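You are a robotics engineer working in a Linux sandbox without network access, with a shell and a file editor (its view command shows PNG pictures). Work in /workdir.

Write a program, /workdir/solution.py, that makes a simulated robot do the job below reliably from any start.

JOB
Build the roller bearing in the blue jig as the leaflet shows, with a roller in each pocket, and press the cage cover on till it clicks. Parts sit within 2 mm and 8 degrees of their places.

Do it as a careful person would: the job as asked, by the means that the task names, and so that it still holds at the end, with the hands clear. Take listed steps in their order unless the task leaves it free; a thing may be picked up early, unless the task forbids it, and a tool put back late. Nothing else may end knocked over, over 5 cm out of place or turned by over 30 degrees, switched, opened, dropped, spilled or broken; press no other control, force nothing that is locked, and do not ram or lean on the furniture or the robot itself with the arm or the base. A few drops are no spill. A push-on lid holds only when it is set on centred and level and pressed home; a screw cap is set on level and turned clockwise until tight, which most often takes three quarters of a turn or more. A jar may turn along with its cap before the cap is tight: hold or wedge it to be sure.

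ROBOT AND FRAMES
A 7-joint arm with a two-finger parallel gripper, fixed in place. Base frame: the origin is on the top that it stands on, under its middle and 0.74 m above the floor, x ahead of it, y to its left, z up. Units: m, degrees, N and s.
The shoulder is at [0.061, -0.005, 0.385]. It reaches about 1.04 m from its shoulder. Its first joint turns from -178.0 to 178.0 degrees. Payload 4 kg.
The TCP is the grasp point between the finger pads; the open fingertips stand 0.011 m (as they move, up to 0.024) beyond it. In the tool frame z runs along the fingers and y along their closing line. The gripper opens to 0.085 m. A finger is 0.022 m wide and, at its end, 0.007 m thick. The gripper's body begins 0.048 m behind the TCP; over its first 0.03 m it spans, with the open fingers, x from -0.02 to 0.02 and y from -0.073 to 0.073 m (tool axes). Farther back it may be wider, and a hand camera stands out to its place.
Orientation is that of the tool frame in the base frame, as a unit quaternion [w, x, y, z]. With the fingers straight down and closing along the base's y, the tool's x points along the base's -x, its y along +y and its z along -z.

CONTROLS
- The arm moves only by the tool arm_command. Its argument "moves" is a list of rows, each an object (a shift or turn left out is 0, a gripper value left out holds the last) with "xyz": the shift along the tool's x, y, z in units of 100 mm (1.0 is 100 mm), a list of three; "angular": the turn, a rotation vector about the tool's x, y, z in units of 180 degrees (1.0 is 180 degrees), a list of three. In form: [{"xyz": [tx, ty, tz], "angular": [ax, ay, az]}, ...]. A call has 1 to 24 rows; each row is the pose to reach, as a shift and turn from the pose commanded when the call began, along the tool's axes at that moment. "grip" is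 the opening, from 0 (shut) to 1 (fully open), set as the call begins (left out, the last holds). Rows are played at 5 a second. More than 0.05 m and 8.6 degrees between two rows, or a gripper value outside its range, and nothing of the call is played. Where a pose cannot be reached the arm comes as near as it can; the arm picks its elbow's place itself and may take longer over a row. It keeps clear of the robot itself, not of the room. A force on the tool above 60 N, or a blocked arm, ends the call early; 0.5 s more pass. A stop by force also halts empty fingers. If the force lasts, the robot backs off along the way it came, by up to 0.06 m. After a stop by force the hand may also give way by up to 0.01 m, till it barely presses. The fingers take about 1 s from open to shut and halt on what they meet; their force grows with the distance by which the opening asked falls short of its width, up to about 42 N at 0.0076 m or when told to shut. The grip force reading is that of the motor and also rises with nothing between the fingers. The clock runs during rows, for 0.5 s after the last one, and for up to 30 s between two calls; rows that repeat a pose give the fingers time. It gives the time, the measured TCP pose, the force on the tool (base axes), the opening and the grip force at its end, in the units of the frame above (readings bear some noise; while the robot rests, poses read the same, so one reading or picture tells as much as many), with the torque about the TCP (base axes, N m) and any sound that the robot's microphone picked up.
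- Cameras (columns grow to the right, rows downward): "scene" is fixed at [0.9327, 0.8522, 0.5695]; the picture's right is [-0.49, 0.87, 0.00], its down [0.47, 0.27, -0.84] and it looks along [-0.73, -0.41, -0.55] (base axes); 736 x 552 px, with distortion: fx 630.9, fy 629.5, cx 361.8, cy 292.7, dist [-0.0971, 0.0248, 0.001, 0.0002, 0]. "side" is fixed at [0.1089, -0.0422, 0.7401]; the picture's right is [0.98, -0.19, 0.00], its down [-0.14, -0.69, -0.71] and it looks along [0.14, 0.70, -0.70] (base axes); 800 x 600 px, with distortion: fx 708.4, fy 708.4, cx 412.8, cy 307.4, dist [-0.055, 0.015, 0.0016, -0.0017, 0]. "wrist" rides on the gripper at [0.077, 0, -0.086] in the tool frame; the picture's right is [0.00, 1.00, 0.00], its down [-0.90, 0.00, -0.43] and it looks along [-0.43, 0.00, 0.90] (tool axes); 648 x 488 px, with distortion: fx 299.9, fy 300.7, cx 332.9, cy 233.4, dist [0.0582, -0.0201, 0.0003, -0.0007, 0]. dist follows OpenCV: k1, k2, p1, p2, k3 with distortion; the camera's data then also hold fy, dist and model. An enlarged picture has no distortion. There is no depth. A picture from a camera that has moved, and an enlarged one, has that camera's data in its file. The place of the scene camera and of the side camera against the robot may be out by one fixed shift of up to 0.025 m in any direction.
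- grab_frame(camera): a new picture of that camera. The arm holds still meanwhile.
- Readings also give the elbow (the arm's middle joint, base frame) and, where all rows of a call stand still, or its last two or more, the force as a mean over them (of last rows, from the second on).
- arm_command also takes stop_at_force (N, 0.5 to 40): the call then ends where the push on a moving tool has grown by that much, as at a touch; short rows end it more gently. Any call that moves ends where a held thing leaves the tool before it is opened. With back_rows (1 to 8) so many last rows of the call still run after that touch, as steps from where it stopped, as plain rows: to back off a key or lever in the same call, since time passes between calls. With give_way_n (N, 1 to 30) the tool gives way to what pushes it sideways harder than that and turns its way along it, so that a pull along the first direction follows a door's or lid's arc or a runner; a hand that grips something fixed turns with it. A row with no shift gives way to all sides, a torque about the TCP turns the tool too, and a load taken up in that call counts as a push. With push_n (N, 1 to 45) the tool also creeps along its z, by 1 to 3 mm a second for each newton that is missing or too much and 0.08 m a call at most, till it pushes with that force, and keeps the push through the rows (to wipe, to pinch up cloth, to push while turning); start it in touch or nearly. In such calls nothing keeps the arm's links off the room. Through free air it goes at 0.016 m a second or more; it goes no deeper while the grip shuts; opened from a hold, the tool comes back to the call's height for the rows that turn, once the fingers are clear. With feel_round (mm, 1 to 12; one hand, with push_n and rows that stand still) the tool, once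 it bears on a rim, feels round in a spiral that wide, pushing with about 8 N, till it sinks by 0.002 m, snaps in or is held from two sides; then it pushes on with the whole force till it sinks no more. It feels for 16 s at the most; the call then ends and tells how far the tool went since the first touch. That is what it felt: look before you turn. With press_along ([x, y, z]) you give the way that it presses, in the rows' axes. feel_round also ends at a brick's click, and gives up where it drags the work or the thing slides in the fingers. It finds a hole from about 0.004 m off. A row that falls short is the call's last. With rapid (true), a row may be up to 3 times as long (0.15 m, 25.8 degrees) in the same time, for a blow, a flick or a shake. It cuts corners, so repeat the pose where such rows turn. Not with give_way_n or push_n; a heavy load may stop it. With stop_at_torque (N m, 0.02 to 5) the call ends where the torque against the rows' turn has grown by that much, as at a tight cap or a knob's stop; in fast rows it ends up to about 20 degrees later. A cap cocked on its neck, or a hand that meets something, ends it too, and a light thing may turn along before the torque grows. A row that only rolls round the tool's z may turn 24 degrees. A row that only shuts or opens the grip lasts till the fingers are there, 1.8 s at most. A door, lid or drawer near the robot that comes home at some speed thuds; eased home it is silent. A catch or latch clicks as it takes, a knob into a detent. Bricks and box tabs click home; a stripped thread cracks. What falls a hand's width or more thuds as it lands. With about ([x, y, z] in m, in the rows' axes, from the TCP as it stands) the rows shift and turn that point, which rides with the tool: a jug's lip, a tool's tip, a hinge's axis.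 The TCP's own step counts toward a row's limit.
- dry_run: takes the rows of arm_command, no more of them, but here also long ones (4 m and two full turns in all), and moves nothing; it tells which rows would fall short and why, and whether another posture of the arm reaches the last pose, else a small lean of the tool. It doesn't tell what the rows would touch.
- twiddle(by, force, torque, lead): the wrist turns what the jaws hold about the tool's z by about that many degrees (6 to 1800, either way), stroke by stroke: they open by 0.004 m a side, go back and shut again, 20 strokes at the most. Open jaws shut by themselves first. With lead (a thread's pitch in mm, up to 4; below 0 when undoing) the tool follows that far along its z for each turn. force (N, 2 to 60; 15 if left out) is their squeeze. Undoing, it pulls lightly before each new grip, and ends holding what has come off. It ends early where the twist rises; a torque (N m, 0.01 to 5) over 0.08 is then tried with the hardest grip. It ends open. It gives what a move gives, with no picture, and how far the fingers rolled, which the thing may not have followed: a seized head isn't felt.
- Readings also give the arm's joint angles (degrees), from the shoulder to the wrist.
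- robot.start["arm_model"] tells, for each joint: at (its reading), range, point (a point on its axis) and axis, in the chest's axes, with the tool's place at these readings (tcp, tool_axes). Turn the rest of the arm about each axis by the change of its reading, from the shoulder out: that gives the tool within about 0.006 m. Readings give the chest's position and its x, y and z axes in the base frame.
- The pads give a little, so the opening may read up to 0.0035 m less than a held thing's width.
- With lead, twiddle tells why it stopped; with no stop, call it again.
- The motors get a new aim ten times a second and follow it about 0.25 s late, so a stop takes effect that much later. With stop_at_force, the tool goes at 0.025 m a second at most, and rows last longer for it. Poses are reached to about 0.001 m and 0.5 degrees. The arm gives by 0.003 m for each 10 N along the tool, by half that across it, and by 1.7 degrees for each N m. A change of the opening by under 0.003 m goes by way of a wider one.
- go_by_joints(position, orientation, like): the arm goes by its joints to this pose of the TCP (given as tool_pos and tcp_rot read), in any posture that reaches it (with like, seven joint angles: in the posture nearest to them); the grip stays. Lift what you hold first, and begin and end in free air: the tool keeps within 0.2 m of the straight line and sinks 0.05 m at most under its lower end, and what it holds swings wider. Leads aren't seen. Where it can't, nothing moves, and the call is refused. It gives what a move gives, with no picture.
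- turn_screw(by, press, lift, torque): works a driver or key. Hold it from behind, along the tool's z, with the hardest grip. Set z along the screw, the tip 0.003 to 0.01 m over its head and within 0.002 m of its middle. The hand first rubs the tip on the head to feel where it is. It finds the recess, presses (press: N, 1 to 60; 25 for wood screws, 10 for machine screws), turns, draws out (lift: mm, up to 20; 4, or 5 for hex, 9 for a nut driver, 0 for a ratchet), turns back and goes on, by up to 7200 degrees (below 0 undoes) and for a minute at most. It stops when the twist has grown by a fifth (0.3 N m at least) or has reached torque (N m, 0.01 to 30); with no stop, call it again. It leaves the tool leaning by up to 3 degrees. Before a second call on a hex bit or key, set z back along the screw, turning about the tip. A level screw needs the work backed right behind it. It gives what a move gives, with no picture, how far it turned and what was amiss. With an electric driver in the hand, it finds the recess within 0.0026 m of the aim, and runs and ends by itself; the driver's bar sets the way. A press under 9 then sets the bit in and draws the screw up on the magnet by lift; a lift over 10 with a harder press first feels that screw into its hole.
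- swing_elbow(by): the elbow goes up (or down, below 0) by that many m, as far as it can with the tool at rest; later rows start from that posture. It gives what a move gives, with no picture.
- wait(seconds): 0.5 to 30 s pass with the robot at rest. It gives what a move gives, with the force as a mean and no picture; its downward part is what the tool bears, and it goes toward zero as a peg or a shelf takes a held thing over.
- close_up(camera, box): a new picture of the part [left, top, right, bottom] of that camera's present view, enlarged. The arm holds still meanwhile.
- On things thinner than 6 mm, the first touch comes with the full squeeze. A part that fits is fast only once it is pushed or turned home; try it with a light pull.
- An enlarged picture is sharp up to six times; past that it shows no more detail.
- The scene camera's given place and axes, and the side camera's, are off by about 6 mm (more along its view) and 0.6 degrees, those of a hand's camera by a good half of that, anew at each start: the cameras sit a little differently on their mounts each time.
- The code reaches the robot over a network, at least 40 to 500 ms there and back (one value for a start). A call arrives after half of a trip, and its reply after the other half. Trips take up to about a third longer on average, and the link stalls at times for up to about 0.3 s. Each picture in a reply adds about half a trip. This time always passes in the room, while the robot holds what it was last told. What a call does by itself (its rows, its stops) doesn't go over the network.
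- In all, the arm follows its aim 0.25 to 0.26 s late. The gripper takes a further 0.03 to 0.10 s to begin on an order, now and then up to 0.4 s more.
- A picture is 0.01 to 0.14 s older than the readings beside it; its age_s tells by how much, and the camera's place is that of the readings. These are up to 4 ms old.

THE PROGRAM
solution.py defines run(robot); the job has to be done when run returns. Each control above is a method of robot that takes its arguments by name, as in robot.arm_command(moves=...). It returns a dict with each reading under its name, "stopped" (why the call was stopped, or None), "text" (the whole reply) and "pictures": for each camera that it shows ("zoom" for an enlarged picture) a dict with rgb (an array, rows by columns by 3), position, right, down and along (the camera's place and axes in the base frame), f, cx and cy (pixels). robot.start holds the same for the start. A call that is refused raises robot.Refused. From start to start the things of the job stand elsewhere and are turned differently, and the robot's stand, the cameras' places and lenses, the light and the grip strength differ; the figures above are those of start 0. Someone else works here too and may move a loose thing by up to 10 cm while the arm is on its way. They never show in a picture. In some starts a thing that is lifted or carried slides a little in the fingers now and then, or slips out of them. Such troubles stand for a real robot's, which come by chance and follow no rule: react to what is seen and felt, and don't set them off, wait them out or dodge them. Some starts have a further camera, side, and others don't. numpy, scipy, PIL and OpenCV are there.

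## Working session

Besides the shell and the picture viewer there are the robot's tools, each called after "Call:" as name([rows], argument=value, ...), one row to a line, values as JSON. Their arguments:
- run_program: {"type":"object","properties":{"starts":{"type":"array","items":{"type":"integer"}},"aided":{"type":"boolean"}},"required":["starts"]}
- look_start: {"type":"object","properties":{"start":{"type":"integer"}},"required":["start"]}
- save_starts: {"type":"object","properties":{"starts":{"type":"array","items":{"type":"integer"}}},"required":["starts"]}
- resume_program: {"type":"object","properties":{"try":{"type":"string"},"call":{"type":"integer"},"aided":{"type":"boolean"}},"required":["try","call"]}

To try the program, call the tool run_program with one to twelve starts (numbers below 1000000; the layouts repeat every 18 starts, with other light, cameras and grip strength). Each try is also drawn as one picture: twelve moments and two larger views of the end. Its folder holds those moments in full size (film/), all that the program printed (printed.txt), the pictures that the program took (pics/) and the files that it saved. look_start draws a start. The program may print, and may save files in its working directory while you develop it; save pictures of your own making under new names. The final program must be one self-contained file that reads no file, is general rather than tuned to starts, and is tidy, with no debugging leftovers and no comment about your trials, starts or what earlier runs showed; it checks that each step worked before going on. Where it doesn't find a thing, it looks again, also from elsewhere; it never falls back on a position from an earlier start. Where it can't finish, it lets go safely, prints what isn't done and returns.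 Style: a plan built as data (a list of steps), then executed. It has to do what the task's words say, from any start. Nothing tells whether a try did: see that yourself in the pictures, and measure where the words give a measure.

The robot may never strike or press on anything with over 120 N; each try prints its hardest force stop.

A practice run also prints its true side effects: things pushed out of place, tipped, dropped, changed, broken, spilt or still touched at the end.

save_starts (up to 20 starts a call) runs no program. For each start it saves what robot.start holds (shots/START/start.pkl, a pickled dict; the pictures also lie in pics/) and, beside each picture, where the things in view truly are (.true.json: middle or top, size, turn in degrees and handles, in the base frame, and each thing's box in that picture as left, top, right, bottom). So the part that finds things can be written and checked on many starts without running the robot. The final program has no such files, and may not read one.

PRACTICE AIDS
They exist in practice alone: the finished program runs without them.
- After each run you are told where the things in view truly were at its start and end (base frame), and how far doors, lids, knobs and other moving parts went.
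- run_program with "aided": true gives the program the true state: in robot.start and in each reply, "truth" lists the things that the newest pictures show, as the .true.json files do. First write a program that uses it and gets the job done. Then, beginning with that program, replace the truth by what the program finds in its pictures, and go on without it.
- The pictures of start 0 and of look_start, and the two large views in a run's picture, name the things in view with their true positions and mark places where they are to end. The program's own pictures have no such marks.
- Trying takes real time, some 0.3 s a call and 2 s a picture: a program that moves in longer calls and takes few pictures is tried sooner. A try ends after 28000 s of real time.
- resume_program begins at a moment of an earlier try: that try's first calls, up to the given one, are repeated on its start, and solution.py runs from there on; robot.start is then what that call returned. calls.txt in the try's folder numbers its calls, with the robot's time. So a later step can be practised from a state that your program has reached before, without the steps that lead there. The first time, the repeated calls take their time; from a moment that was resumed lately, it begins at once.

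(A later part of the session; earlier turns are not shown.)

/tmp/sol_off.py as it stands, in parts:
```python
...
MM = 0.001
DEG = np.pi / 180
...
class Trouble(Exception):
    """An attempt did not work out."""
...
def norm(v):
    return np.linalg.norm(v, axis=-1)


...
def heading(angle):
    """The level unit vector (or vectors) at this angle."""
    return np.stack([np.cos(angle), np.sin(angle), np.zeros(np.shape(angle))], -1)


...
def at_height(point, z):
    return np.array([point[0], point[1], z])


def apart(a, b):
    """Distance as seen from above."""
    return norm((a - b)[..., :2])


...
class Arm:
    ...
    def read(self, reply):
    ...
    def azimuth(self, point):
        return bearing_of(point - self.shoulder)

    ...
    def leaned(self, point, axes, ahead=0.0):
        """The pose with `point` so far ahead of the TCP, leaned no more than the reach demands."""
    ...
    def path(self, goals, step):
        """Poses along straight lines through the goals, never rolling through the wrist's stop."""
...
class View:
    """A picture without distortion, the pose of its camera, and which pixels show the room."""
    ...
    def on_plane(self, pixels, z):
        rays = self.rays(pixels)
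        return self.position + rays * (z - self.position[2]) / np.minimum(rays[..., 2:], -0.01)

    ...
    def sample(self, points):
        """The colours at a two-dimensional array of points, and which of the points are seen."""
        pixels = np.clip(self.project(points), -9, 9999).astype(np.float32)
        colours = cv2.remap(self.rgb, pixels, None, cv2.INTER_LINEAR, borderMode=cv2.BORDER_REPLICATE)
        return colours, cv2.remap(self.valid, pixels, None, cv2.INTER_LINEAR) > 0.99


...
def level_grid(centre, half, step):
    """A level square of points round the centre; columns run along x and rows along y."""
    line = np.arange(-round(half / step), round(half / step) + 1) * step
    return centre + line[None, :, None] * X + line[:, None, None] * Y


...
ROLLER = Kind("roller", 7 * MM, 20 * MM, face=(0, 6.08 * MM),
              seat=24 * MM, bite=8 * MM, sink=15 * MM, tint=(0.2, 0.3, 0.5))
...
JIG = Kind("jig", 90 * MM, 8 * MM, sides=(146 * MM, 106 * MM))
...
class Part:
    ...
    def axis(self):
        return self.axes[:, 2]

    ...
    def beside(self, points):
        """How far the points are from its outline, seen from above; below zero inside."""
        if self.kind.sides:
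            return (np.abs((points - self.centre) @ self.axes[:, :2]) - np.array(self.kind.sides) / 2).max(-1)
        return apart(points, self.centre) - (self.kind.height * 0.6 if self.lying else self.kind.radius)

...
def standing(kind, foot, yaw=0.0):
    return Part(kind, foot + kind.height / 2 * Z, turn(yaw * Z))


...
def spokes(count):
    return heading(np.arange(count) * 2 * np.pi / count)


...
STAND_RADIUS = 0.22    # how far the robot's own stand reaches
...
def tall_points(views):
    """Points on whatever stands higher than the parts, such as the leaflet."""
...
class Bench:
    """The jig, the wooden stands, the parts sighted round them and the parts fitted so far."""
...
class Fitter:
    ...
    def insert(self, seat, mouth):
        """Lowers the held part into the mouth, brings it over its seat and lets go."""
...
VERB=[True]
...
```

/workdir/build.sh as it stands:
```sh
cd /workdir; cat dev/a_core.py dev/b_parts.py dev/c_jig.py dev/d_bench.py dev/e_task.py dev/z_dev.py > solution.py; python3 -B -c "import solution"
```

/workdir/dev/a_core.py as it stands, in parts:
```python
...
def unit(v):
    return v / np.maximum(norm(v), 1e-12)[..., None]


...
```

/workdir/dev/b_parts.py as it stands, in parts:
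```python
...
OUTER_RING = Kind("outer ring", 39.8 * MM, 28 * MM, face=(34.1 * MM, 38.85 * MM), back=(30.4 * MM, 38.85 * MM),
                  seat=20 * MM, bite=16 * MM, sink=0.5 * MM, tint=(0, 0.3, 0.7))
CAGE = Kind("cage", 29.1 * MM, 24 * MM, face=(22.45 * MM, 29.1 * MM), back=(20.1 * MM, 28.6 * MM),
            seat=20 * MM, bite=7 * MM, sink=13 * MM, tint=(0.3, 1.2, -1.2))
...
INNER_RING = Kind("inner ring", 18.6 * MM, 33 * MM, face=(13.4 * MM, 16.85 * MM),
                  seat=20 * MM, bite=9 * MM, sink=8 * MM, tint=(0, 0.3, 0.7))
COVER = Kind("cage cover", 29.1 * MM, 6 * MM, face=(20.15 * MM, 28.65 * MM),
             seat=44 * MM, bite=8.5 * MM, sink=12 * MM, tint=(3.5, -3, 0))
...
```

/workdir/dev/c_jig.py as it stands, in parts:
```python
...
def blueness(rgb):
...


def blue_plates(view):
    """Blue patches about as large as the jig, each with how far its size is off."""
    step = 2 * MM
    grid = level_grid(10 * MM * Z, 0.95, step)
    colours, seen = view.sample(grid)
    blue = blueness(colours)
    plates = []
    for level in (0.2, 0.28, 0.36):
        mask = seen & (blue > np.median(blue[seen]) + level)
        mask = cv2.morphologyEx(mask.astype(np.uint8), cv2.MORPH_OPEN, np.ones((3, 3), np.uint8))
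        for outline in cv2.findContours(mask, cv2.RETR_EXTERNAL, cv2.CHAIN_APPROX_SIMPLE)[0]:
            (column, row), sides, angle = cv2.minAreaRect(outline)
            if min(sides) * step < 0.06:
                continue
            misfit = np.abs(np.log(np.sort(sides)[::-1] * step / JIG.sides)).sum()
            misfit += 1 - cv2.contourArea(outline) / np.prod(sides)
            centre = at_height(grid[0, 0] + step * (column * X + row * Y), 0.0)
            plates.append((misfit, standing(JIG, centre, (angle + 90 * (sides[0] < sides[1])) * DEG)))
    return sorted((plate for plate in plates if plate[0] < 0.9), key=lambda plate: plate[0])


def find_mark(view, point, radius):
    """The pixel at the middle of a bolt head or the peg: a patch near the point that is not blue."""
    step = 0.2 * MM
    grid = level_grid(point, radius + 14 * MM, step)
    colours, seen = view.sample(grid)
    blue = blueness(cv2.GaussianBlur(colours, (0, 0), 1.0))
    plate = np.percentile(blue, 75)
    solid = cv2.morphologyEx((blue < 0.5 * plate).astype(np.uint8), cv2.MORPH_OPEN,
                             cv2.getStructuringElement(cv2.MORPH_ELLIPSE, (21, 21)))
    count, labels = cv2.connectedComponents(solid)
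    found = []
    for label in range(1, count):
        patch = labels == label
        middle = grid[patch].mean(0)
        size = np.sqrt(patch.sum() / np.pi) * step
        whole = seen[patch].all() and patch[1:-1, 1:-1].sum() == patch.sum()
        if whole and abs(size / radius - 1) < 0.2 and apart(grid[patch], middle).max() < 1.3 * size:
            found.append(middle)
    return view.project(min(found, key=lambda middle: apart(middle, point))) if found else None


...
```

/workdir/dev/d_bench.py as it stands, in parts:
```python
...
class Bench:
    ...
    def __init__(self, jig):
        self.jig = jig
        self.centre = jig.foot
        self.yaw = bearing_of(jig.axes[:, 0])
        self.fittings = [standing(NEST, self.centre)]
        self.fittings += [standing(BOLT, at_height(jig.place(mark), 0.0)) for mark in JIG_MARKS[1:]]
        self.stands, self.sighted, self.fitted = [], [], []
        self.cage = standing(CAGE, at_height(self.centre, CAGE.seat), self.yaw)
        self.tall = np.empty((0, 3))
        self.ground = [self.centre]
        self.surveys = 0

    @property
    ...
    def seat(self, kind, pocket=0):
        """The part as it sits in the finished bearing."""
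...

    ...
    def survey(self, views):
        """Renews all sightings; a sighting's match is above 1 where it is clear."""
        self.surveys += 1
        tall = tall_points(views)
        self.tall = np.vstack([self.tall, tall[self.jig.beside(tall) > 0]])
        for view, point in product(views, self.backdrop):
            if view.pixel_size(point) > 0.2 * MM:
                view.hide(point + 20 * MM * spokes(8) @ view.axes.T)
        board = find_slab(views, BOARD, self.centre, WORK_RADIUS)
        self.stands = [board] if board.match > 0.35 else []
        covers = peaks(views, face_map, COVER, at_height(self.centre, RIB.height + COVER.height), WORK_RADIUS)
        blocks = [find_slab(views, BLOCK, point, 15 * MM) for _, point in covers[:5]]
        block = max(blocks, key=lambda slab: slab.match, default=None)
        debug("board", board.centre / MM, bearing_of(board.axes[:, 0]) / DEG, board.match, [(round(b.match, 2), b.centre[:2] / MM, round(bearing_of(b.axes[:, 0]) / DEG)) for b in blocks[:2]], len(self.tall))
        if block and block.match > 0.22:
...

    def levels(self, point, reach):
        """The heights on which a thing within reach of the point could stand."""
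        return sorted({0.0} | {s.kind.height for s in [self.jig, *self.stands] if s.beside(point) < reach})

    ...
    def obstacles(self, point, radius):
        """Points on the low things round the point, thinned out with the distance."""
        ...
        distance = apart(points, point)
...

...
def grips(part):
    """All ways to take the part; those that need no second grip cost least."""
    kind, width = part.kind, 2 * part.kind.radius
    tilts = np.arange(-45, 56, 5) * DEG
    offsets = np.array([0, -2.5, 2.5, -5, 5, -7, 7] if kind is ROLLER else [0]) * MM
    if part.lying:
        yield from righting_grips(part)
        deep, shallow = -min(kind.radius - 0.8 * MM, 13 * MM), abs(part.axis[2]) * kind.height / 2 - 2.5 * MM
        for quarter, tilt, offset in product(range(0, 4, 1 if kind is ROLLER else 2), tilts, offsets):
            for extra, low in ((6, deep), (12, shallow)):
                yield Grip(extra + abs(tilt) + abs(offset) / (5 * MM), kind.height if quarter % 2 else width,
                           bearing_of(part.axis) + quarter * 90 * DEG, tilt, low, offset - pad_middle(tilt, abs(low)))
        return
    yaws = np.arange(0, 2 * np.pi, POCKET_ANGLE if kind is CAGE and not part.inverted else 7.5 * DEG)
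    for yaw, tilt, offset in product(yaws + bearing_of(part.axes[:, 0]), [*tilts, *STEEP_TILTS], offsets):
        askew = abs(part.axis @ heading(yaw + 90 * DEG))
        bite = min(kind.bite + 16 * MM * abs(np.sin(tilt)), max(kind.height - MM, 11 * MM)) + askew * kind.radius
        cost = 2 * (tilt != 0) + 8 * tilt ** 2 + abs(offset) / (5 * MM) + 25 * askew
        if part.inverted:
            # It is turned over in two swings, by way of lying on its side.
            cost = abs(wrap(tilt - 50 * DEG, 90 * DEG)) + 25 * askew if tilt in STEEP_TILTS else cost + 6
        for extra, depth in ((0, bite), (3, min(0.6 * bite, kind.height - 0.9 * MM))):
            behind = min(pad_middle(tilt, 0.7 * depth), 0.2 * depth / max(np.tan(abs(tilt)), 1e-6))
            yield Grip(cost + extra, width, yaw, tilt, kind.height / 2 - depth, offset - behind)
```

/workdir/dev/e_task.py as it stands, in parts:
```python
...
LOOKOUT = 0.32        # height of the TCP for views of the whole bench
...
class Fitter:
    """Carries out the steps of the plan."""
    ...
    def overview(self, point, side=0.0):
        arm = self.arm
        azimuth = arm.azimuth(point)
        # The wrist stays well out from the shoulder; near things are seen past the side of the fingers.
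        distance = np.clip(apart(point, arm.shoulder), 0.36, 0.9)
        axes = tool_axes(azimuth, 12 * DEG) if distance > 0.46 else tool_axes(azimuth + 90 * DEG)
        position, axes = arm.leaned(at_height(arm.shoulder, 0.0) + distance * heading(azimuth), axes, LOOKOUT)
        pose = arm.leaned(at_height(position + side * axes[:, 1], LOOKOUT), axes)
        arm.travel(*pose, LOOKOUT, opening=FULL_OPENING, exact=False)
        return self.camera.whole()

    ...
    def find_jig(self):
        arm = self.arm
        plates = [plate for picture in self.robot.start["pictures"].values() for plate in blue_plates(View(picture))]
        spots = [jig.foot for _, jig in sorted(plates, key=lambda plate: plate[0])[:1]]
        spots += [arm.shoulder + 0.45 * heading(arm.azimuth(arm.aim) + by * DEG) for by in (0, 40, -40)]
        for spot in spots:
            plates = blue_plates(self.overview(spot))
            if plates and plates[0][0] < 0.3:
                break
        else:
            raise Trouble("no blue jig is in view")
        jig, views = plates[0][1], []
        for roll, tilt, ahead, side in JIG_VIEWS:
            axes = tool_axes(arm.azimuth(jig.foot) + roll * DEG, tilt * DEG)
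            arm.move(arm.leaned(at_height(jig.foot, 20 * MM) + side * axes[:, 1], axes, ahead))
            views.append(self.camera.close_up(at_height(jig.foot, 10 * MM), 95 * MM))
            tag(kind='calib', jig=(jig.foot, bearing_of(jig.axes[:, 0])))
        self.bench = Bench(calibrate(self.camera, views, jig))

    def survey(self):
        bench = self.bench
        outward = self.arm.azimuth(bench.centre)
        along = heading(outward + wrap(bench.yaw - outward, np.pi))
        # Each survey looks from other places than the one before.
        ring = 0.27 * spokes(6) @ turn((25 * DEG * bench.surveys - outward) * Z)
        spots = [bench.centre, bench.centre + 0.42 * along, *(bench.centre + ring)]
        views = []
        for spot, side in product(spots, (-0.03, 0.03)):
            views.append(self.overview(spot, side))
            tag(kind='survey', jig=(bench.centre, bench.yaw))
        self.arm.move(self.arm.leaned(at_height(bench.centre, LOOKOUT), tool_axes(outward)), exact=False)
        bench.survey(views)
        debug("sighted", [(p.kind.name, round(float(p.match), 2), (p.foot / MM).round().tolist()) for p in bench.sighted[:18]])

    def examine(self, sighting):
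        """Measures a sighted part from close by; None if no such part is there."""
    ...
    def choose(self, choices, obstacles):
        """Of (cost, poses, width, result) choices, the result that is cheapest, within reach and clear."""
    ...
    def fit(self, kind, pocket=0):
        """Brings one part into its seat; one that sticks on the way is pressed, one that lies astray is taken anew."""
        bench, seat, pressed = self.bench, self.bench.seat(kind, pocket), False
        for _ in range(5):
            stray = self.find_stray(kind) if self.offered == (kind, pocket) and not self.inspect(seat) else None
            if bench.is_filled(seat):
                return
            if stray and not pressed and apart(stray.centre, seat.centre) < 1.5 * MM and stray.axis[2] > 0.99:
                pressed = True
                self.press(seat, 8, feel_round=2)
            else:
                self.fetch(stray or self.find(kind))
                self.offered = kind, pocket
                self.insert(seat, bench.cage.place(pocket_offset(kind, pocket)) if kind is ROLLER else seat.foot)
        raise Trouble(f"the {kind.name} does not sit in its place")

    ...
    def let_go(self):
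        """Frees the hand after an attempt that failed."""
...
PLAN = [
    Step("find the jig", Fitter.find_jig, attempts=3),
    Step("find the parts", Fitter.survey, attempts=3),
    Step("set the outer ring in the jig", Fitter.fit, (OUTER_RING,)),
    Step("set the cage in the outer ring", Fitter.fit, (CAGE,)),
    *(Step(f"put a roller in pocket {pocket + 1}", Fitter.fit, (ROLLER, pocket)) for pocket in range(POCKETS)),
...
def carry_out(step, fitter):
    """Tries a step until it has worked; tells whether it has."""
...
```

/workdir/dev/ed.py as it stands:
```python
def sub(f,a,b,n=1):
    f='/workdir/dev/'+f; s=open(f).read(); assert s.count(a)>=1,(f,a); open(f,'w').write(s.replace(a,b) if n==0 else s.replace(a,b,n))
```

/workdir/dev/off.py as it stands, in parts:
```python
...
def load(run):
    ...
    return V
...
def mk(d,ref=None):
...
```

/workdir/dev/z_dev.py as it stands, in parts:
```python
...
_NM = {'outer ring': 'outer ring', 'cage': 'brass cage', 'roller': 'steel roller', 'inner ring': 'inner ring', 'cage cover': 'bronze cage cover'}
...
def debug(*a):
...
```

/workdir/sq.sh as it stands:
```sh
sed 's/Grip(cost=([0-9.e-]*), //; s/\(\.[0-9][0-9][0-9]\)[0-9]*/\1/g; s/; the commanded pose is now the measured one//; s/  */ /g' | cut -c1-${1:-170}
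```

```bash
cd /workdir && cat > /tmp/t16.py <<'EOF'
import sys,time,re; sys.path.insert(0,'dev')
from off import *
from multiprocessing import Pool
from itertools import groupby
sol_off.VERB[0]=False; cv2.setNumThreads(1)
def job(r):
    L=load(r); out=[]
    for k,g in groupby(L,lambda d:d.get('kind')=='survey'):
        g=list(g)
        if not k: continue
        c,y=g[0]['jig']; b=Bench(standing(JIG,c,y)); T=tall_points([mk(d) for d in g]); T=T[b.jig.beside(T)>0]
        T=T[norm(T[:,:2])>STAND_RADIUS]; loc=(T-c)@b.jig.axes
        near=loc[(np.abs(loc[:,1])<.2)&(np.abs(loc[:,0])<.6)]
        if len(near): out.append(f"{r} v{g[-1]['n']} {len(T)} {len(near)} {((near[:4]@b.jig.axes.T+c)/MM).round().tolist()}")
    return out
for o in sum(Pool(2).map(job,[r[5:] for r in sorted(glob.glob('runs/013_*'))]),[]): print(o)
EOF
python3 /tmp/t16.py; grep "sighted" runs/013_start37/debug.txt | sed -n 4p | cut -c1-600
```

```text
013_start36 v25 174 3 [[-84.0, 204.0, 102.0], [-84.0, 210.0, 96.0], [-84.0, 216.0, 72.0]]
013_start36 v146 164 6 [[108.0, 198.0, 96.0], [108.0, 216.0, 96.0], [114.0, 222.0, 96.0], [120.0, 222.0, 72.0]]
013_start36 v210 149 1 [[-54.0, 216.0, 108.0]]
013_start37 v139 224 1 [[420.0, -102.0, 156.0]]
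013_start48 v25 270 2 [[108.0, 204.0, 90.0], [114.0, 204.0, 96.0]]
013_start48 v52 282 3 [[-84.0, 204.0, 102.0], [-42.0, 216.0, 102.0], [-42.0, 216.0, 114.0]]
013_start48 v94 309 7 [[-72.0, 216.0, 102.0], [-66.0, 210.0, 78.0], [108.0, 216.0, 84.0], [108.0, 216.0, 96.0]]
013_start48 v115 289 2 [[-90.0, 204.0, 96.0], [114.0, 216.0, 78.0]]
[633|v139] sighted [('cage cover', 2.23, [771.0, -181.0, 6.0]), ('inner ring', 2.04, [368.0, -319.0, 0.0]), ('roller', 1.32, [833.0, -226.0, 0.0]), ('roller', 1.14, [-77.0, -159.0, 0.0]), ('roller', 1.09, [-14.0, -160.0, 0.0]), ('roller', 0.72, [-26.0, -228.0, 0.0]), ('roller', 0.63, [-136.0, -112.0, 0.0]), ('roller', 0.62, [341.0, 89.0, 0.0]), ('roller', 0.61, [-145.0, -126.0, 0.0]), ('roller', 0.59, [-89.0, -153.0, 0.0]), ('roller', 0.57, [-82.0, -228.0, 0.0]), ('roller', 0.56, [632.0, -147.0, 0.0])]
```

```bash
cd /workdir && cat > /tmp/e23.py <<'EOF'
import sys; sys.path.insert(0,'/workdir/dev')
from ed import sub
# finding the jig
sub('e_task.py', '''        plates = [plate for picture in self.robot.start["pictures"].values() for plate in blue_plates(View(picture))]
        spots = [jig.foot for _, jig in sorted(plates, key=lambda plate: plate[0])[:1]]
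        spots += [arm.shoulder + 0.45 * heading(arm.azimuth(arm.aim) + by * DEG) for by in (0, 40, -40)]
        for spot in spots:
            plates = blue_plates(self.overview(spot))
            if plates and plates[0][0] < 0.3:
                break
        else:
            raise Trouble("no blue jig is in view")
        jig, views = plates[0][1], []
''', '''        pictures = {name: View(picture) for name, picture in self.robot.start["pictures"].items()}
        # The scene camera points at the workplace; blue things far from there are not the jig.
        workplace = pictures["scene"].on_plane(pictures["scene"].centre, 0.0)
        spots = [plate.foot for plate in blue_plates(pictures.values(), workplace)[:1]]
        for spot in (*spots, workplace, *(workplace + 0.1 * spokes(4))):
            plates = blue_plates([self.overview(spot)], workplace)
            if plates and plates[0].match > 0.7:
                break
        else:
            raise Trouble("no blue jig is in view")
        jig, views = plates[0], []
''')
s=open('/workdir/dev/c_jig.py').read()
a=s.index('def blue_plates'); b=s.index('def find_mark')
s=s[:a]+'''def blue_plates(views, near, reach=0.28, step=2 * MM):
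    """Blue patches within reach of a point that are about as large as the jig, the best match first."""
    grid = level_grid(at_height(near, 10 * MM), 2 * reach, step)
    plates = []
    for view, level in product(views, (0.2, 0.28, 0.36)):
        colours, seen = view.sample(grid)
        blue = blueness(colours)
        mask = seen & (blue > np.median(blue[seen] if seen.any() else blue) + level)
        mask = cv2.morphologyEx(mask.astype(np.uint8), cv2.MORPH_OPEN, np.ones((3, 3), np.uint8))
        for outline in cv2.findContours(mask, cv2.RETR_EXTERNAL, cv2.CHAIN_APPROX_SIMPLE)[0]:
            (column, row), sides, angle = cv2.minAreaRect(outline)
            foot = at_height(grid[0, 0] + step * (column * X + row * Y), 0.0)
            if min(sides) * step > 0.06 and apart(foot, near) < reach:
                misfit = np.abs(np.log(np.sort(sides)[::-1] * step / JIG.sides)).sum()
                plate = standing(JIG, foot, (angle + 90 * (sides[0] < sides[1])) * DEG)
                plates.append(replace(plate, match=cv2.contourArea(outline) / np.prod(sides) - misfit))
    return sorted((plate for plate in plates if plate.match > 0.4), key=lambda plate: -plate.match)


'''+s[b:]
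open('/workdir/dev/c_jig.py','w').write(s)
sub('e_task.py', '''        pose = arm.leaned(at_height(position + side * axes[:, 1], LOOKOUT), axes)
''', '''        if self.bench:
            position = self.bench.confined(position)
        pose = arm.leaned(at_height(position + side * axes[:, 1], LOOKOUT), axes)
''')
sub('d_bench.py', '''    def levels(self, point, reach):''', '''    def confined(self, point):
        """The point, drawn in from the bench's long sides, where a wall may stand."""
        across = self.jig.axes[:, 1]
        aside = (point - self.centre) @ across
        return point - (aside - np.clip(aside, -0.27, 0.27)) * across

    def levels(self, point, reach):''')
sub('d_bench.py', '''        self.tall = np.empty((0, 3))
        self.ground = [self.centre]
        self.surveys = 0
''', '''        self.surveys = []            # the tall points seen in each survey
        self.tall = np.empty((0, 3))
        self.ground = [self.centre]  # places where the bench is known to be
''')
sub('d_bench.py', '''        self.surveys += 1
        tall = tall_points(views)
        self.tall = np.vstack([self.tall, tall[self.jig.beside(tall) > 0]])
''', '''        tall = tall_points(views)
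        self.surveys.append(tall[self.jig.beside(tall) > 70 * MM])
        self.tall = np.vstack(self.surveys[-2:])
''')
sub('e_task.py', "25 * DEG * bench.surveys", "25 * DEG * len(bench.surveys)")
sub('d_bench.py', '''        for quarter, tilt, offset in product(range(0, 4, 1 if kind is ROLLER else 2), tilts, offsets):
''', '''        quarters = range(4) if kind is ROLLER and abs(part.axis[2]) < 0.15 else (0, 2)
        for quarter, tilt, offset in product(quarters, tilts, offsets):
''')
sub('e_task.py', "apart(stray.centre, seat.centre) < 1.5 * MM and stray.axis[2] > 0.99:", "apart(stray.centre, seat.centre) < 0.15 * kind.radius and stray.axis[2] > 0.99:")
EOF
python3 /tmp/e23.py; sh build.sh; cat > /tmp/t15.py <<'EOF'
import sys,time,re,json; sys.path.insert(0,'dev')
from off import *
JP=pickle.load(open('/tmp/JP.pkl','rb'))
for s in sorted(int(x) for x in os.listdir('shots')):
    if s<int(sys.argv[1]): continue
    S=pickle.load(open(f'shots/{s}/start.pkl','rb')); c=JP[s%18][0]
    V={n:View(p) for n,p in S['pictures'].items()}; w=V['scene'].on_plane(V['scene'].centre,0.)
    P=blue_plates(V.values(),w)
    print(s,len(V),f"{apart(w,c):.2f}",[f"{p.match:.2f}" for p in P if apart(p.centre,c)<.05][:1],[f"{p.match:.2f}" for p in P if apart(p.centre,c)>=.05][:1],end=' || ')
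EOF
python3 /tmp/t15.py 0
```

```text
0 3 0.09 ['0.85'] [] || 1 3 0.09 ['0.94'] [] || 2 3 0.04 ['0.80'] [] || 3 3 0.02 ['0.94'] [] || 4 3 0.10 ['0.94'] [] || 5 3 0.19 ['0.73'] ['0.45'] || 7 3 0.05 ['0.94'] [] || 8 3 0.05 ['0.95'] [] || 9 3 0.13 ['0.81'] [] || 10 3 0.13 ['0.93'] [] || 11 3 0.07 ['0.94'] [] || 12 3 0.11 ['0.74'] ['0.58'] || 13 3 0.05 ['0.94'] [] || 14 3 0.04 ['0.84'] [] || 15 3 0.09 ['0.93'] [] || 16 3 0.03 ['0.96'] [] || 17 3 0.06 ['0.90'] ['0.41'] || 27 3 0.10 ['0.85'] [] || 36 3 0.07 ['0.88'] [] || 37 3 0.06 ['0.92'] [] || 39 3 0.03 ['0.91'] [] || 40 3 0.08 ['0.79'] [] || 42 3 0.18 ['0.92'] [] || 45 3 0.10 ['0.71'] [] || 48 3 0.12 ['0.83'] [] || 51 3 0.01 ['0.82'] [] || 
```

Call:
save_starts(starts=[200,201,202,203,204,205,206,207,208,209,210,211,212,213,214,215,216,217,218,219])

```text
shots/200: start.pkl, pics/000_scene.true.json, pics/000_wrist.true.json, pics/000_side.true.json
shots/201: start.pkl, pics/000_scene.true.json, pics/000_wrist.true.json, pics/000_side.true.json
shots/202: start.pkl, pics/000_scene.true.json, pics/000_wrist.true.json, pics/000_side.true.json
shots/203: start.pkl, pics/000_scene.true.json, pics/000_wrist.true.json, pics/000_side.true.json
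shots/204: start.pkl, pics/000_scene.true.json, pics/000_wrist.true.json, pics/000_side.true.json
shots/205: start.pkl, pics/000_scene.true.json, pics/000_wrist.true.json, pics/000_side.true.json
shots/206: start.pkl, pics/000_scene.true.json, pics/000_wrist.true.json, pics/000_side.true.json
shots/207: start.pkl, pics/000_scene.true.json, pics/000_wrist.true.json, pics/000_side.true.json
shots/208: start.pkl, pics/000_scene.true.json, pics/000_wrist.true.json, pics/000_side.true.json
shots/209: start.pkl, pics/000_scene.true.json, pics/000_wrist.true.json, pics/000_side.true.json
shots/210: start.pkl, pics/000_scene.true.json, pics/000_wrist.true.json, pics/000_side.true.json
shots/211: start.pkl, pics/000_scene.true.json, pics/000_wrist.true.json, pics/000_side.true.json
shots/212: start.pkl, pics/000_scene.true.json, pics/000_wrist.true.json, pics/000_side.true.json
shots/213: start.pkl, pics/000_scene.true.json, pics/000_wrist.true.json, pics/000_side.true.json
shots/214: start.pkl, pics/000_scene.true.json, pics/000_wrist.true.json, pics/000_side.true.json
shots/215: start.pkl, pics/000_scene.true.json, pics/000_wrist.true.json, pics/000_side.true.json
shots/216: start.pkl, pics/000_scene.true.json, pics/000_wrist.true.json, pics/000_side.true.json
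shots/217: start.pkl, pics/000_scene.true.json, pics/000_wrist.true.json, pics/000_side.true.json
shots/218: start.pkl, pics/000_scene.true.json, pics/000_wrist.true.json, pics/000_side.true.json
shots/219: start.pkl, pics/000_scene.true.json, pics/000_wrist.true.json, pics/000_side.true.json
```

```bash
cd /workdir && python3 /tmp/t15.py 200; echo; echo no side; sed -i "s/for n,p in S\['pictures'\].items()}/for n,p in S['pictures'].items() if n!='side'}/" /tmp/t15.py; python3 /tmp/t15.py 0 | tr '|' '\n' | awk 'NF' | grep -v "\['0\.[6-9].*\] \[\]"
```

```text
200 3 0.09 ['0.95'] [] || 201 3 0.03 ['0.85'] [] || 202 3 0.02 ['0.93'] [] || 203 3 0.12 ['0.85'] [] || 204 3 0.18 ['0.85'] ['0.47'] || 205 3 0.24 ['0.83'] [] || 206 3 0.03 ['0.88'] [] || 207 3 0.10 ['0.74'] [] || 208 3 0.02 ['0.95'] [] || 209 3 0.03 ['0.96'] [] || 210 3 0.06 ['0.91'] [] || 211 3 0.04 ['0.86'] [] || 212 3 0.09 ['0.90'] [] || 213 3 0.02 ['0.90'] [] || 214 3 0.12 ['0.93'] [] || 215 3 0.05 ['0.92'] [] || 216 3 0.06 ['0.94'] [] || 217 3 0.02 ['0.95'] [] || 218 3 0.03 ['0.87'] [] || 219 3 0.14 ['0.80'] [] || 
no side
 5 2 0.19 ['0.73'] ['0.45'] 
 12 2 0.11 ['0.74'] ['0.58'] 
 17 2 0.06 ['0.90'] ['0.41'] 
 203 2 0.12 ['0.59'] [] 
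 204 2 0.18 ['0.70'] ['0.47'] 
```

```bash
cd /workdir && cat > /tmp/e24.py <<'EOF'
import sys; sys.path.insert(0,'/workdir/dev')
from ed import sub
sub('e_task.py', '''        # The scene camera points at the workplace; blue things far from there are not the jig.
''', '''        # The scene camera points at the workplace; the hand stays near there until it has seen the jig.
''')
sub('e_task.py', '''        spots = [plate.foot for plate in blue_plates(pictures.values(), workplace)[:1]]
        for spot in (*spots, workplace, *(workplace + 0.1 * spokes(4))):
            plates = blue_plates([self.overview(spot)], workplace)
''', '''        ways = [plate.foot - workplace for plate in blue_plates(pictures.values(), workplace)[:1]]
        for way in (*ways, np.zeros(3), *(0.14 * spokes(4))):
            plates = blue_plates([self.overview(workplace + min(norm(way), 0.18) * unit(way))], workplace)
''')
sub('c_jig.py', '''def blue_plates(views, near, reach=0.28, step=2 * MM):
    """Blue patches within reach of a point that are about as large as the jig, the best match first."""
    grid = level_grid(at_height(near, 10 * MM), 2 * reach, step)''', '''def blue_plates(views, near, reach=0.4, step=2 * MM):
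    """Blue patches within reach of a point that are about as large as the jig, the likeliest first."""
    grid = level_grid(at_height(near, 10 * MM), 1.4 * reach, step)''')
sub('c_jig.py', '''    return sorted((plate for plate in plates if plate.match > 0.4), key=lambda plate: -plate.match)''',
'''    plates.sort(key=lambda plate: 0.5 * apart(plate.centre, near) - plate.match)
    return [plate for plate in plates if plate.match > 0.4]''')
EOF
python3 /tmp/e24.py; python3 /tmp/t15.py 0 | tr '|' '\n' | awk 'NF' | grep -v "\['0\.[7-9].*\] \[\('0.4.'\)*\]"
cat > dev/exp4.txt <<'EOF'

def run(robot):
    f = Fitter(robot); arm = f.arm
    for step in PLAN[:2]:
        if not carry_out(replace(step, attempts=3), f): return
    b = f.bench
    T = [t for v in _VIEWS for t in v['truth'] or [] if t['name'] in _NM.values()]
    false = [p for p in b.sighted if min(apart(p.centre, np.array(t['centre'])) for t in T if t['name'] == _NM[p.kind.name]) > 0.015]
    for kind, n in ((ROLLER, 4), (CAGE, 2), (INNER_RING, 2), (OUTER_RING, 1), (COVER, 1)):
        for p in sorted((p for p in false if p.kind is kind), key=lambda p: apart(p.centre, b.middle) - min(p.match, 1.2))[:n]:
            debug('FALSE', p, (p.centre - b.centre) @ b.jig.axes / MM)
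            try:
                part = f.examine(p)
                if part:
                    debug('ACCEPTED', f.choose([(g.cost, [g.pose(part)], g.width, g) for g in grips(part)], b.obstacles(part.centre, kind.radius)))
            except Trouble as e:
                debug('TROUBLE', e); f.let_go()
EOF
cat dev/a_core.py dev/b_parts.py dev/c_jig.py dev/d_bench.py dev/e_task.py dev/exp4.txt dev/z_dev.py > solution.py; python3 -B -c "import solution"
```

```text
 2 2 0.04 ['0.75'] ['0.61'] 
 12 2 0.11 ['0.74'] ['0.58'] 
 17 2 0.06 ['0.90'] ['0.57'] 
 37 2 0.06 ['0.83'] ['0.64'] 
 48 2 0.12 ['0.67'] [] 
 202 2 0.02 ['0.77'] ['0.62'] 
 203 2 0.12 ['0.59'] ['0.61'] 
 213 2 0.02 ['0.90'] ['0.71'] 
 216 2 0.06 ['0.94'] ['0.66'] 
 217 2 0.02 ['0.95'] ['0.52'] 
```

Call:
run_program(starts=[45,37,205,216,210,204], aided=true)

```text
start 45: the program ran to its end; ended at 184 s after 120 calls; force stops 0; side effects: none; picture: runs/016_start45/film.png
truly, at the start (base frame, m): outer ring middle [0.289, -0.406, 0.014], turned 123.0 degrees; brass cage middle [0.264, -0.029, 0.012], turned -139.0 degrees; steel roller middle [0.439, -0.199, 0.01], turned -25.0 degrees; steel roller middle [0.616, -0.301, 0.01], turned 149.0 degrees; steel roller middle [0.373, -0.258, 0.01], turned 133.0 degrees; steel roller middle [0.671, -0.139, 0.01], turned -172.0 degrees; steel roller middle [0.354, -0.104, 0.01], turned -91.0 degrees; steel roller middle [0.556, -0.317, 0.01], turned 153.0 degrees; steel roller middle [0.759, -0.121, 0.01], turned -91.0 degrees; steel roller middle [0.485, -0.042, 0.01], turned -175.0 degrees; inner ring middle [0.275, -0.301, 0.017], turned 161.0 degrees; bronze cage cover middle [0.745, -0.288, 0.017], turned -8.0 degrees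; drilled beech board middle [0.564, -0.159, 0.008], turned -5.0 degrees; leaflet middle [0.364, 0.156, 0.133], turned 1.0 degrees; ribbed beech block middle [0.745, -0.288, 0.007], turned -8.0 degrees
truly, at the end (base frame, m): outer ring middle [0.289, -0.406, 0.014], turned 123.0 degrees; brass cage middle [0.264, -0.029, 0.012], turned -139.0 degrees; steel roller middle [0.439, -0.199, 0.01], turned -25.0 degrees; steel roller middle [0.616, -0.301, 0.01], turned 149.0 degrees; steel roller middle [0.373, -0.258, 0.01], turned 133.0 degrees; steel roller middle [0.671, -0.139, 0.01], turned -172.0 degrees; steel roller middle [0.354, -0.104, 0.01], turned -91.0 degrees; steel roller middle [0.556, -0.317, 0.01], turned 153.0 degrees; steel roller middle [0.759, -0.121, 0.01], turned -91.0 degrees; steel roller middle [0.485, -0.042, 0.01], turned -175.0 degrees; inner ring middle [0.275, -0.301, 0.017], turned 161.0 degrees; bronze cage cover middle [0.745, -0.288, 0.017], turned -8.0 degrees; leaflet middle [0.364, 0.156, 0.133], turned 1.0 degrees; drilled beech board middle [0.564, -0.159, 0.008], turned -5.0 degrees; small orange bin middle [0.79, 0.232, 0.05], turned 4.0 degrees; ribbed beech block middle [0.745, -0.288, 0.007], turned -8.0 degrees

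start 37: the program ran to its end; ended at 215 s after 129 calls; force stops 0; side effects: bearing leaflet is still touched; picture: runs/016_start37/film.png
truly, at the start (base frame, m): outer ring middle [0.362, -0.042, 0.014], turned 50.0 degrees; brass cage middle [0.115, -0.231, 0.012], turned 0.0 degrees; steel roller middle [0.3, -0.267, 0.01], turned 74.0 degrees; steel roller middle [0.446, -0.225, 0.018], turned -124.0 degrees; steel roller middle [0.363, -0.14, 0.018], turned -21.0 degrees; steel roller middle [0.512, -0.252, 0.01], turned -155.0 degrees; steel roller middle [0.26, -0.173, 0.01], turned 61.0 degrees; steel roller middle [0.271, -0.21, 0.01], turned 29.0 degrees; steel roller middle [0.834, -0.226, 0.01], turned 25.0 degrees; steel roller middle [0.587, -0.099, 0.01], turned 20.0 degrees; inner ring middle [0.368, -0.32, 0.017], turned -148.0 degrees; bronze cage cover middle [0.77, -0.182, 0.017], turned 1.0 degrees
truly, at the end (base frame, m): outer ring middle [0.362, -0.042, 0.014], turned 50.0 degrees; brass cage middle [0.115, -0.231, 0.012], turned 0.0 degrees; steel roller middle [0.3, -0.267, 0.01], turned 74.0 degrees; steel roller middle [0.446, -0.225, 0.018], turned -124.0 degrees; steel roller middle [0.363, -0.14, 0.018], turned -21.0 degrees; steel roller middle [0.512, -0.252, 0.01], turned -155.0 degrees; steel roller middle [0.26, -0.173, 0.01], turned 61.0 degrees; steel roller middle [0.271, -0.21, 0.01], turned 29.0 degrees; steel roller middle [0.834, -0.226, 0.01], turned 25.0 degrees; steel roller middle [0.587, -0.099, 0.01], turned 20.0 degrees; inner ring middle [0.368, -0.32, 0.017], turned -148.0 degrees; bronze cage cover middle [0.77, -0.182, 0.017], turned 1.0 degrees; leaflet middle [0.454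, 0.182, 0.133], turned -12.0 degrees; drilled beech board middle [0.61, -0.188, 0.008], turned 0.0 degrees

start 205: the program ran to its end; ended at 248 s after 133 calls; force stops 0; side effects: none; picture: runs/016_start205/film.png
truly, at the start (base frame, m): outer ring middle [0.368, -0.091, 0.014], turned -142.0 degrees; brass cage middle [0.209, -0.221, 0.012], turned -66.0 degrees; steel roller middle [0.643, -0.109, 0.01], turned 19.0 degrees; steel roller middle [0.564, -0.347, 0.01], turned 4.0 degrees; steel roller middle [0.558, -0.311, 0.01], turned 128.0 degrees; steel roller middle [0.622, -0.15, 0.01], turned 97.0 degrees; steel roller middle [0.455, -0.165, 0.01], turned 173.0 degrees; steel roller middle [0.624, -0.341, 0.01], turned -30.0 degrees; steel roller middle [0.531, -0.113, 0.01], turned 148.0 degrees; steel roller middle [0.792, -0.144, 0.01], turned 20.0 degrees; inner ring middle [0.3, -0.255, 0.017], turned -146.0 degrees; bronze cage cover middle [0.849, -0.304, 0.017], turned 30.0 degrees; leaflet middle [0.488, 0.123, 0.133], turned 13.0 degrees
truly, at the end (base frame, m): outer ring middle [0.368, -0.091, 0.014], turned -142.0 degrees; brass cage middle [0.209, -0.221, 0.012], turned -66.0 degrees; steel roller middle [0.643, -0.109, 0.01], turned 19.0 degrees; steel roller middle [0.564, -0.347, 0.01], turned 4.0 degrees; steel roller middle [0.558, -0.311, 0.01], turned 128.0 degrees; steel roller middle [0.622, -0.15, 0.01], turned 97.0 degrees; steel roller middle [0.455, -0.165, 0.01], turned 173.0 degrees; steel roller middle [0.624, -0.341, 0.01], turned -30.0 degrees; steel roller middle [0.531, -0.113, 0.01], turned 148.0 degrees; steel roller middle [0.792, -0.144, 0.01], turned 20.0 degrees; inner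 ring middle [0.3, -0.255, 0.017], turned -146.0 degrees; bronze cage cover middle [0.849, -0.304, 0.017], turned 30.0 degrees; black press shank middle [-0.111, -0.183, 0.046], turned 0.0 degrees; headed punch middle [-0.171, -0.183, 0.033], turned 0.0 degrees; bronze guide bush middle [-0.025, -0.208, 0.013], turned 0.0 degrees; short beech block middle [-0.155, -0.183, 0.014], turned 0.0 degrees

start 216: the program ran to its end; ended at 233 s after 120 calls; force stops 0; side effects: none; picture: runs/016_start216/film.png
truly, at the start (base frame, m): outer ring middle [0.136, 0.333, 0.014], turned -136.0 degrees; brass cage middle [0.046, 0.544, 0.012], turned 118.0 degrees; steel roller middle [0.092, 0.458, 0.01], turned -121.0 degrees; steel roller middle [0.176, 0.393, 0.01], turned 24.0 degrees; steel roller middle [0.226, 0.642, 0.01], turned -65.0 degrees; steel roller middle [0.198, 0.692, 0.01], turned -75.0 degrees; steel roller middle [0.447, 0.564, 0.01], turned 104.0 degrees; steel roller middle [0.416, 0.65, 0.01], turned 90.0 degrees; steel roller middle [0.195, 0.626, 0.007], turned -85.0 degrees; steel roller middle [0.401, 0.798, 0.01], turned 90.0 degrees; inner ring middle [0.007, 0.384, 0.017], turned 150.0 degrees; bronze cage cover middle [0.45, 0.734, 0.017], turned 81.0 degrees; drilled beech board middle [0.383, 0.555, 0.008], turned 71.0 degrees; leaflet middle [-0.08, 0.705, 0.133], turned 58.0 degrees
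truly, at the end (base frame, m): outer ring middle [0.136, 0.333, 0.014], turned -136.0 degrees; brass cage middle [0.046, 0.544, 0.012], turned 118.0 degrees; steel roller middle [0.092, 0.458, 0.01], turned -121.0 degrees; steel roller middle [0.176, 0.393, 0.01], turned 24.0 degrees; steel roller middle [0.226, 0.642, 0.01], turned -65.0 degrees; steel roller middle [0.198, 0.692, 0.01], turned -75.0 degrees; steel roller middle [0.447, 0.564, 0.01], turned 104.0 degrees; steel roller middle [0.416, 0.65, 0.01], turned 90.0 degrees; steel roller middle [0.195, 0.626, 0.007], turned -85.0 degrees; steel roller middle [0.401, 0.798, 0.01], turned 90.0 degrees; inner ring middle [0.007, 0.384, 0.017], turned 150.0 degrees; bronze cage cover middle [0.45, 0.734, 0.017], turned 81.0 degrees; leaflet middle [-0.08, 0.705, 0.133], turned 58.0 degrees; small orange bin middle [0.217, 1.112, 0.05], turned 49.0 degrees; drilled beech board middle [0.383, 0.555, 0.008], turned 71.0 degrees; ribbed beech block middle [0.45, 0.734, 0.007], turned 81.0 degrees

start 210: the program ran to its end; ended at 176 s after 104 calls; force stops 0; side effects: none; picture: runs/016_start210/film.png
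truly, at the start (base frame, m): outer ring middle [0.104, 0.319, 0.014], turned -52.0 degrees; brass cage middle [0.258, 0.36, 0.012], turned -109.0 degrees; steel roller middle [0.246, 0.196, 0.018], turned -3.0 degrees; steel roller middle [0.589, 0.116, 0.01], turned 59.0 degrees; steel roller middle [0.554, 0.221, 0.01], turned -27.0 degrees; steel roller middle [0.765, 0.24, 0.01], turned -143.0 degrees; steel roller middle [0.735, 0.19, 0.01], turned 21.0 degrees; steel roller middle [0.428, 0.105, 0.01], turned -174.0 degrees; steel roller middle [0.677, 0.142, 0.01], turned 33.0 degrees; steel roller middle [0.62, 0.32, 0.01], turned -120.0 degrees; inner ring middle [0.344, 0.109, 0.017], turned -150.0 degrees; bronze cage cover middle [0.655, 0.244, 0.017], turned 26.0 degrees; drilled beech board middle [0.493, 0.27, 0.008], turned 8.0 degrees; ribbed beech block middle [0.655, 0.244, 0.007], turned 26.0 degrees
truly, at the end (base frame, m): outer ring middle [0.104, 0.319, 0.014], turned -52.0 degrees; brass cage middle [0.258, 0.36, 0.012], turned -109.0 degrees; steel roller middle [0.246, 0.196, 0.018], turned -3.0 degrees; steel roller middle [0.589, 0.116, 0.01], turned 59.0 degrees; steel roller middle [0.554, 0.221, 0.01], turned -27.0 degrees; steel roller middle [0.765, 0.24, 0.01], turned -143.0 degrees; steel roller middle [0.735, 0.19, 0.01], turned 21.0 degrees; steel roller middle [0.428, 0.105, 0.01], turned -174.0 degrees; steel roller middle [0.677, 0.142, 0.01], turned 33.0 degrees; steel roller middle [0.62, 0.32, 0.01], turned -120.0 degrees; inner ring middle [0.344, 0.109, 0.017], turned -150.0 degrees; bronze cage cover middle [0.655, 0.244, 0.017], turned 26.0 degrees; leaflet middle [0.268, 0.569, 0.133], turned -3.0 degrees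; drilled beech board middle [0.493, 0.27, 0.008], turned 8.0 degrees; ribbed beech block middle [0.655, 0.244, 0.007], turned 26.0 degrees; small orange bin middle [0.74, 0.632, 0.05], turned 4.0 degrees

start 204: the program ran to its end; ended at 261 s after 140 calls; force stops 0; side effects: bearing leaflet is still touched; picture: runs/016_start204/film.png
truly, at the start (base frame, m): outer ring middle [0.253, -0.351, 0.014], turned 177.0 degrees; brass cage middle [0.155, -0.147, 0.012], turned -4.0 degrees; steel roller middle [0.223, -0.107, 0.01], turned -157.0 degrees; steel roller middle [0.31, -0.282, 0.01], turned 102.0 degrees; steel roller middle [0.528, -0.276, 0.01], turned -9.0 degrees; steel roller middle [0.594, -0.304, 0.01], turned 171.0 degrees; steel roller middle [0.33, -0.054, 0.01], turned 58.0 degrees; steel roller middle [0.293, -0.114, 0.007], turned -23.0 degrees; steel roller middle [0.507, -0.008, 0.007], turned 156.0 degrees; steel roller middle [0.435, -0.122, 0.01], turned 72.0 degrees; inner ring middle [0.186, -0.216, 0.017], turned 79.0 degrees; bronze cage cover middle [0.756, -0.18, 0.017], turned -36.0 degrees; drilled beech board middle [0.545, -0.083, 0.008], turned -2.0 degrees; ribbed beech block middle [0.756, -0.18, 0.007], turned -36.0 degrees; leaflet middle [0.416, 0.122, 0.133], turned -7.0 degrees
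truly, at the end (base frame, m): outer ring middle [0.253, -0.351, 0.014], turned 177.0 degrees; brass cage middle [0.155, -0.147, 0.012], turned -4.0 degrees; steel roller middle [0.223, -0.107, 0.01], turned -157.0 degrees; steel roller middle [0.31, -0.282, 0.01], turned 102.0 degrees; steel roller middle [0.528, -0.276, 0.01], turned -9.0 degrees; steel roller middle [0.594, -0.304, 0.01], turned 171.0 degrees; steel roller middle [0.33, -0.054, 0.01], turned 58.0 degrees; steel roller middle [0.293, -0.114, 0.007], turned -23.0 degrees; steel roller middle [0.507, -0.008, 0.007], turned 156.0 degrees; steel roller middle [0.435, -0.122, 0.01], turned 72.0 degrees; inner ring middle [0.186, -0.216, 0.017], turned 79.0 degrees; bronze cage cover middle [0.756, -0.18, 0.017], turned -36.0 degrees; leaflet middle [0.405, 0.165, 0.133], turned -2.0 degrees; drilled beech board middle [0.545, -0.083, 0.008], turned -2.0 degrees; small orange bin middle [0.79, 0.232, 0.05], turned 4.0 degrees; ribbed beech block middle [0.756, -0.18, 0.007], turned -36.0 degrees
```

```bash
cd /workdir; for d in runs/014_*; do echo == $d; grep "FALSE\|examined\|ACCEPTED\|TROUBLE\|SHORT\|reply" $d/debug.txt | sed 's/ err \[[^]]*\]//; s/tilt 0.0//; s/^\[[0-9]*|//' | sh sq.sh 130 | awk '/FALSE/{printf "\n"} {printf "%s ", $0}' | cut -c1-260; echo; done
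```

```text
== runs/014_*
grep: runs/014_*/debug.txt: No such file or directory
```

```bash
cd /workdir && for d in runs/016_*; do echo == $d; grep "FALSE\|examined\|ACCEPTED\|TROUBLE\|SHORT\|reply" $d/debug.txt | sed 's/ err \[[^]]*\]//; s/tilt 0.0//; s/^\[[0-9]*|//; s/examined <[a-z ]*\[[^]]*\]/=>/; s/FALSE//' | sh sq.sh 100 | awk '/\] +</{printf "\n"} {printf "%s ", $0}' | cut -c1-200; echo; done
```

```text
== runs/016_start204

v25] <roller [ -65.73 -160.63 10. ] m 1.30> [415.42 -23.87 10. ] v27] => tilt 19.7 m 0.56> v27] ACCEPTED None 
v27] <roller [295.77 50.87 10. ] m 0.75> [ 53.23 -234.18 10. ] v27] reply: ["out of reach, approached as far as the arm can: row 2 (row 2: the arm would meet the r v27] SHORT [-0.06 -0.17 0.11] [ 0.32
v29] <roller [-128.73 -160.63 10. ] m 1.07> [478.42 -24.07 10. ] v31] => tilt 30.0 m 0.52> v31] ACCEPTED width=0.014, yaw=(3.666), tilt=(-0.174), low=(0.003), ahead=(-0.014)) 
v31] <roller [ 715.77 -180.13 10. ] m 0.72> [-366.01 -1.8 10. ] v33] => lying 54.4 m 0.36> 
v33] <cage [471.27 67.37 12. ] yaw 0.0 m 0.66 tyaw 41.0> [-122.32 -250.1 12. ] v35] => lying -156.3 yaw 5.8 m 0.17 tyaw 41.0> 
v35] <cage [517.77 44.87 12. ] yaw 0.0 m 0.55 tyaw 41.0> [-168.75 -227.45 12. ] v37] => lying 149.8 yaw 15.6 m 0.11 tyaw 41.0> 
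v37] <inner ring [525.27 19.37 16.5 ] m 0.84> [-176.17 -201.92 16.5 ] v39] => lying 91.1 m 0.06> 
v39] <inner ring [445.77 35.87 16.5 ] m 0.69> [ -96.72 -218.68 16.5 ] v41] => lying 89.2 m 0.08> 
v41] <cage cover [466.77 70.37 3. ] m 0.64> [-117.83 -253.11 3. ] v43] => m 0.13> 

== runs/016_start205

v25] <roller [ 35.84 -212.01 10. ] m 1.20> [413.93 -22.39 10. ] v27] => tilt 17.6 m 0.56> v27] ACCEPTED None 
v27] <roller [ -27.16 -210.51 10. ] m 1.26> [476.92 -24.1 10. ] v29] => tilt 10.9 m 0.52> v29] ACCEPTED None 
v29] <roller [ 833.84 -338.01 10. ] m 0.86> [-383.65 106.29 10. ] v31] => lying 120.8 m 0.45> v31] ACCEPTED None 
v31] <roller [ 682.34 -197.01 10. ] m 0.55> [-232.62 -35.22 10. ] v33] => tilt 33.8 m 0.55> v33] ACCEPTED width=0.014, yaw=(-1.032), tilt=(0.0), low=(0.001), ahead=(-0.010)) 
v33] <inner ring [641.84 66.99 16.5 ] m 0.68> [-193.01 -299.35 16.5 ] v35] => lying 16.8 m 0.24> 
v35] <inner ring [ -79.66 -182.01 16.5 ] m 0.80> [529.33 -52.78 16.5 ] v37] => lying 90.2 m 0.13> 

== runs/016_start210

v25] <roller [230.87 185.46 18. ] m 0.59> [69.01 31.48 18. ] v27] => tilt 6.0 m 0.97> v27] ACCEPTED None 
v27] <roller [638.57 206.57 16. ] m 0.62> [-338.7 10.47 16. ] v29] => lying 116.2 m 0.40> 
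v29] <roller [698.57 236.57 16. ] m 0.55> [-398.71 -19.51 16. ] v31] => lying 116.4 m 0.45> 
v31] <inner ring [431.87 467.46 16.5 ] m 0.60> [-132.06 -250.47 16.5 ] v33] => lying 30.2 m 0.13> 

== runs/016_start216

v25] <roller [-109.36 237.26 10. ] m 0.98> [-409.45 27.02 10. ] v27] => tilt 33.7 m 0.55> v27] ACCEPTED width=0.014, yaw=(2.227), tilt=(-0.261), low=(-0.002), ahead=(-0.009)) 
v27] <roller [468.14 765.26 10. ] m 0.74> [372.3 -6.92 10. ] v29] => lying 80.4 m 0.42> 
v29] <roller [423.59 705.55 16. ] m 0.62> [298.59 -17.74 16. ] v31] => lying 80.4 m 0.39> 
v31] <roller [432.59 770.05 16. ] m 0.57> [350.51 21.58 16. ] v33] => lying 170.8 m 0.42> 
v33] <inner ring [ 76.64 781.76 16.5 ] m 0.73> [106.74 281.22 16.5 ] v35] => lying -122.8 m 0.41> 

== runs/016_start37

v25] <roller [ -11.3 -158.96 10. ] m 1.31> [410.99 -24.15 10. ] v27] => tilt 18.4 m 0.65> v27] ACCEPTED None 
v27] <roller [ -74.3 -158.96 10. ] m 1.30> [473.99 -24.17 10. ] v29] => tilt 20.5 m 0.50> v29] ACCEPTED width=0.014, yaw=(4.212), tilt=(-0.174), low=(0.003), ahead=(-0.014)) 
v29] <roller [360.7 127.54 10. ] m 0.81> [ 38.89 -310.51 10. ] v29] reply: ["out of reach, approached as far as the arm can: row 2 (row 2: the arm would meet the r v29] SHORT [-0.07 -0.23 0.09] [0.38 
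v31] <roller [ 632.2 -146.96 10. ] m 0.56> [-232.51 -35.92 10. ] v33] => tilt 21.2 m 0.52> v33] ACCEPTED width=0.014, yaw=(-0.919), tilt=(0.0), low=(0.005), ahead=(-0.010)) 
v33] <inner ring [569.2 54.04 16.5 ] m 0.84> [-169.59 -236.94 16.5 ] v35] => lying 43.1 m 0.25> 
v35] <inner ring [374.2 111.04 16.5 ] m 0.59> [ 25.39 -294.01 16.5 ] v37] => lying 37.4 m 0.22> 

== runs/016_start45

v25] <roller [ -64.21 -160.36 10. ] m 1.32> [413.92 -23.84 10. ] v27] => lying 23.6 m 0.19> 
v27] <roller [ 777.29 -311.86 10. ] m 0.88> [-427.08 130.38 10. ] v29] => lying 83.0 m 0.53> v29] ACCEPTED width=0.02, yaw=(6.160), tilt=(0.959), low=-0.006, ahead=(0.009)) 
v29] <roller [-127.21 -158.86 10. ] m 1.07> [476.92 -25.55 10. ] v31] => tilt 36.2 m 0.37> 
v31] <roller [ 781.79 -269.86 10. ] m 0.56> [-431.72 88.4 10. ] v33] => lying 82.7 m 0.39> 
v33] <inner ring [519.29 66.14 16.5 ] m 0.55> [-170.31 -248.45 16.5 ] v35] => tilt 32.1 m 0.42> 
```

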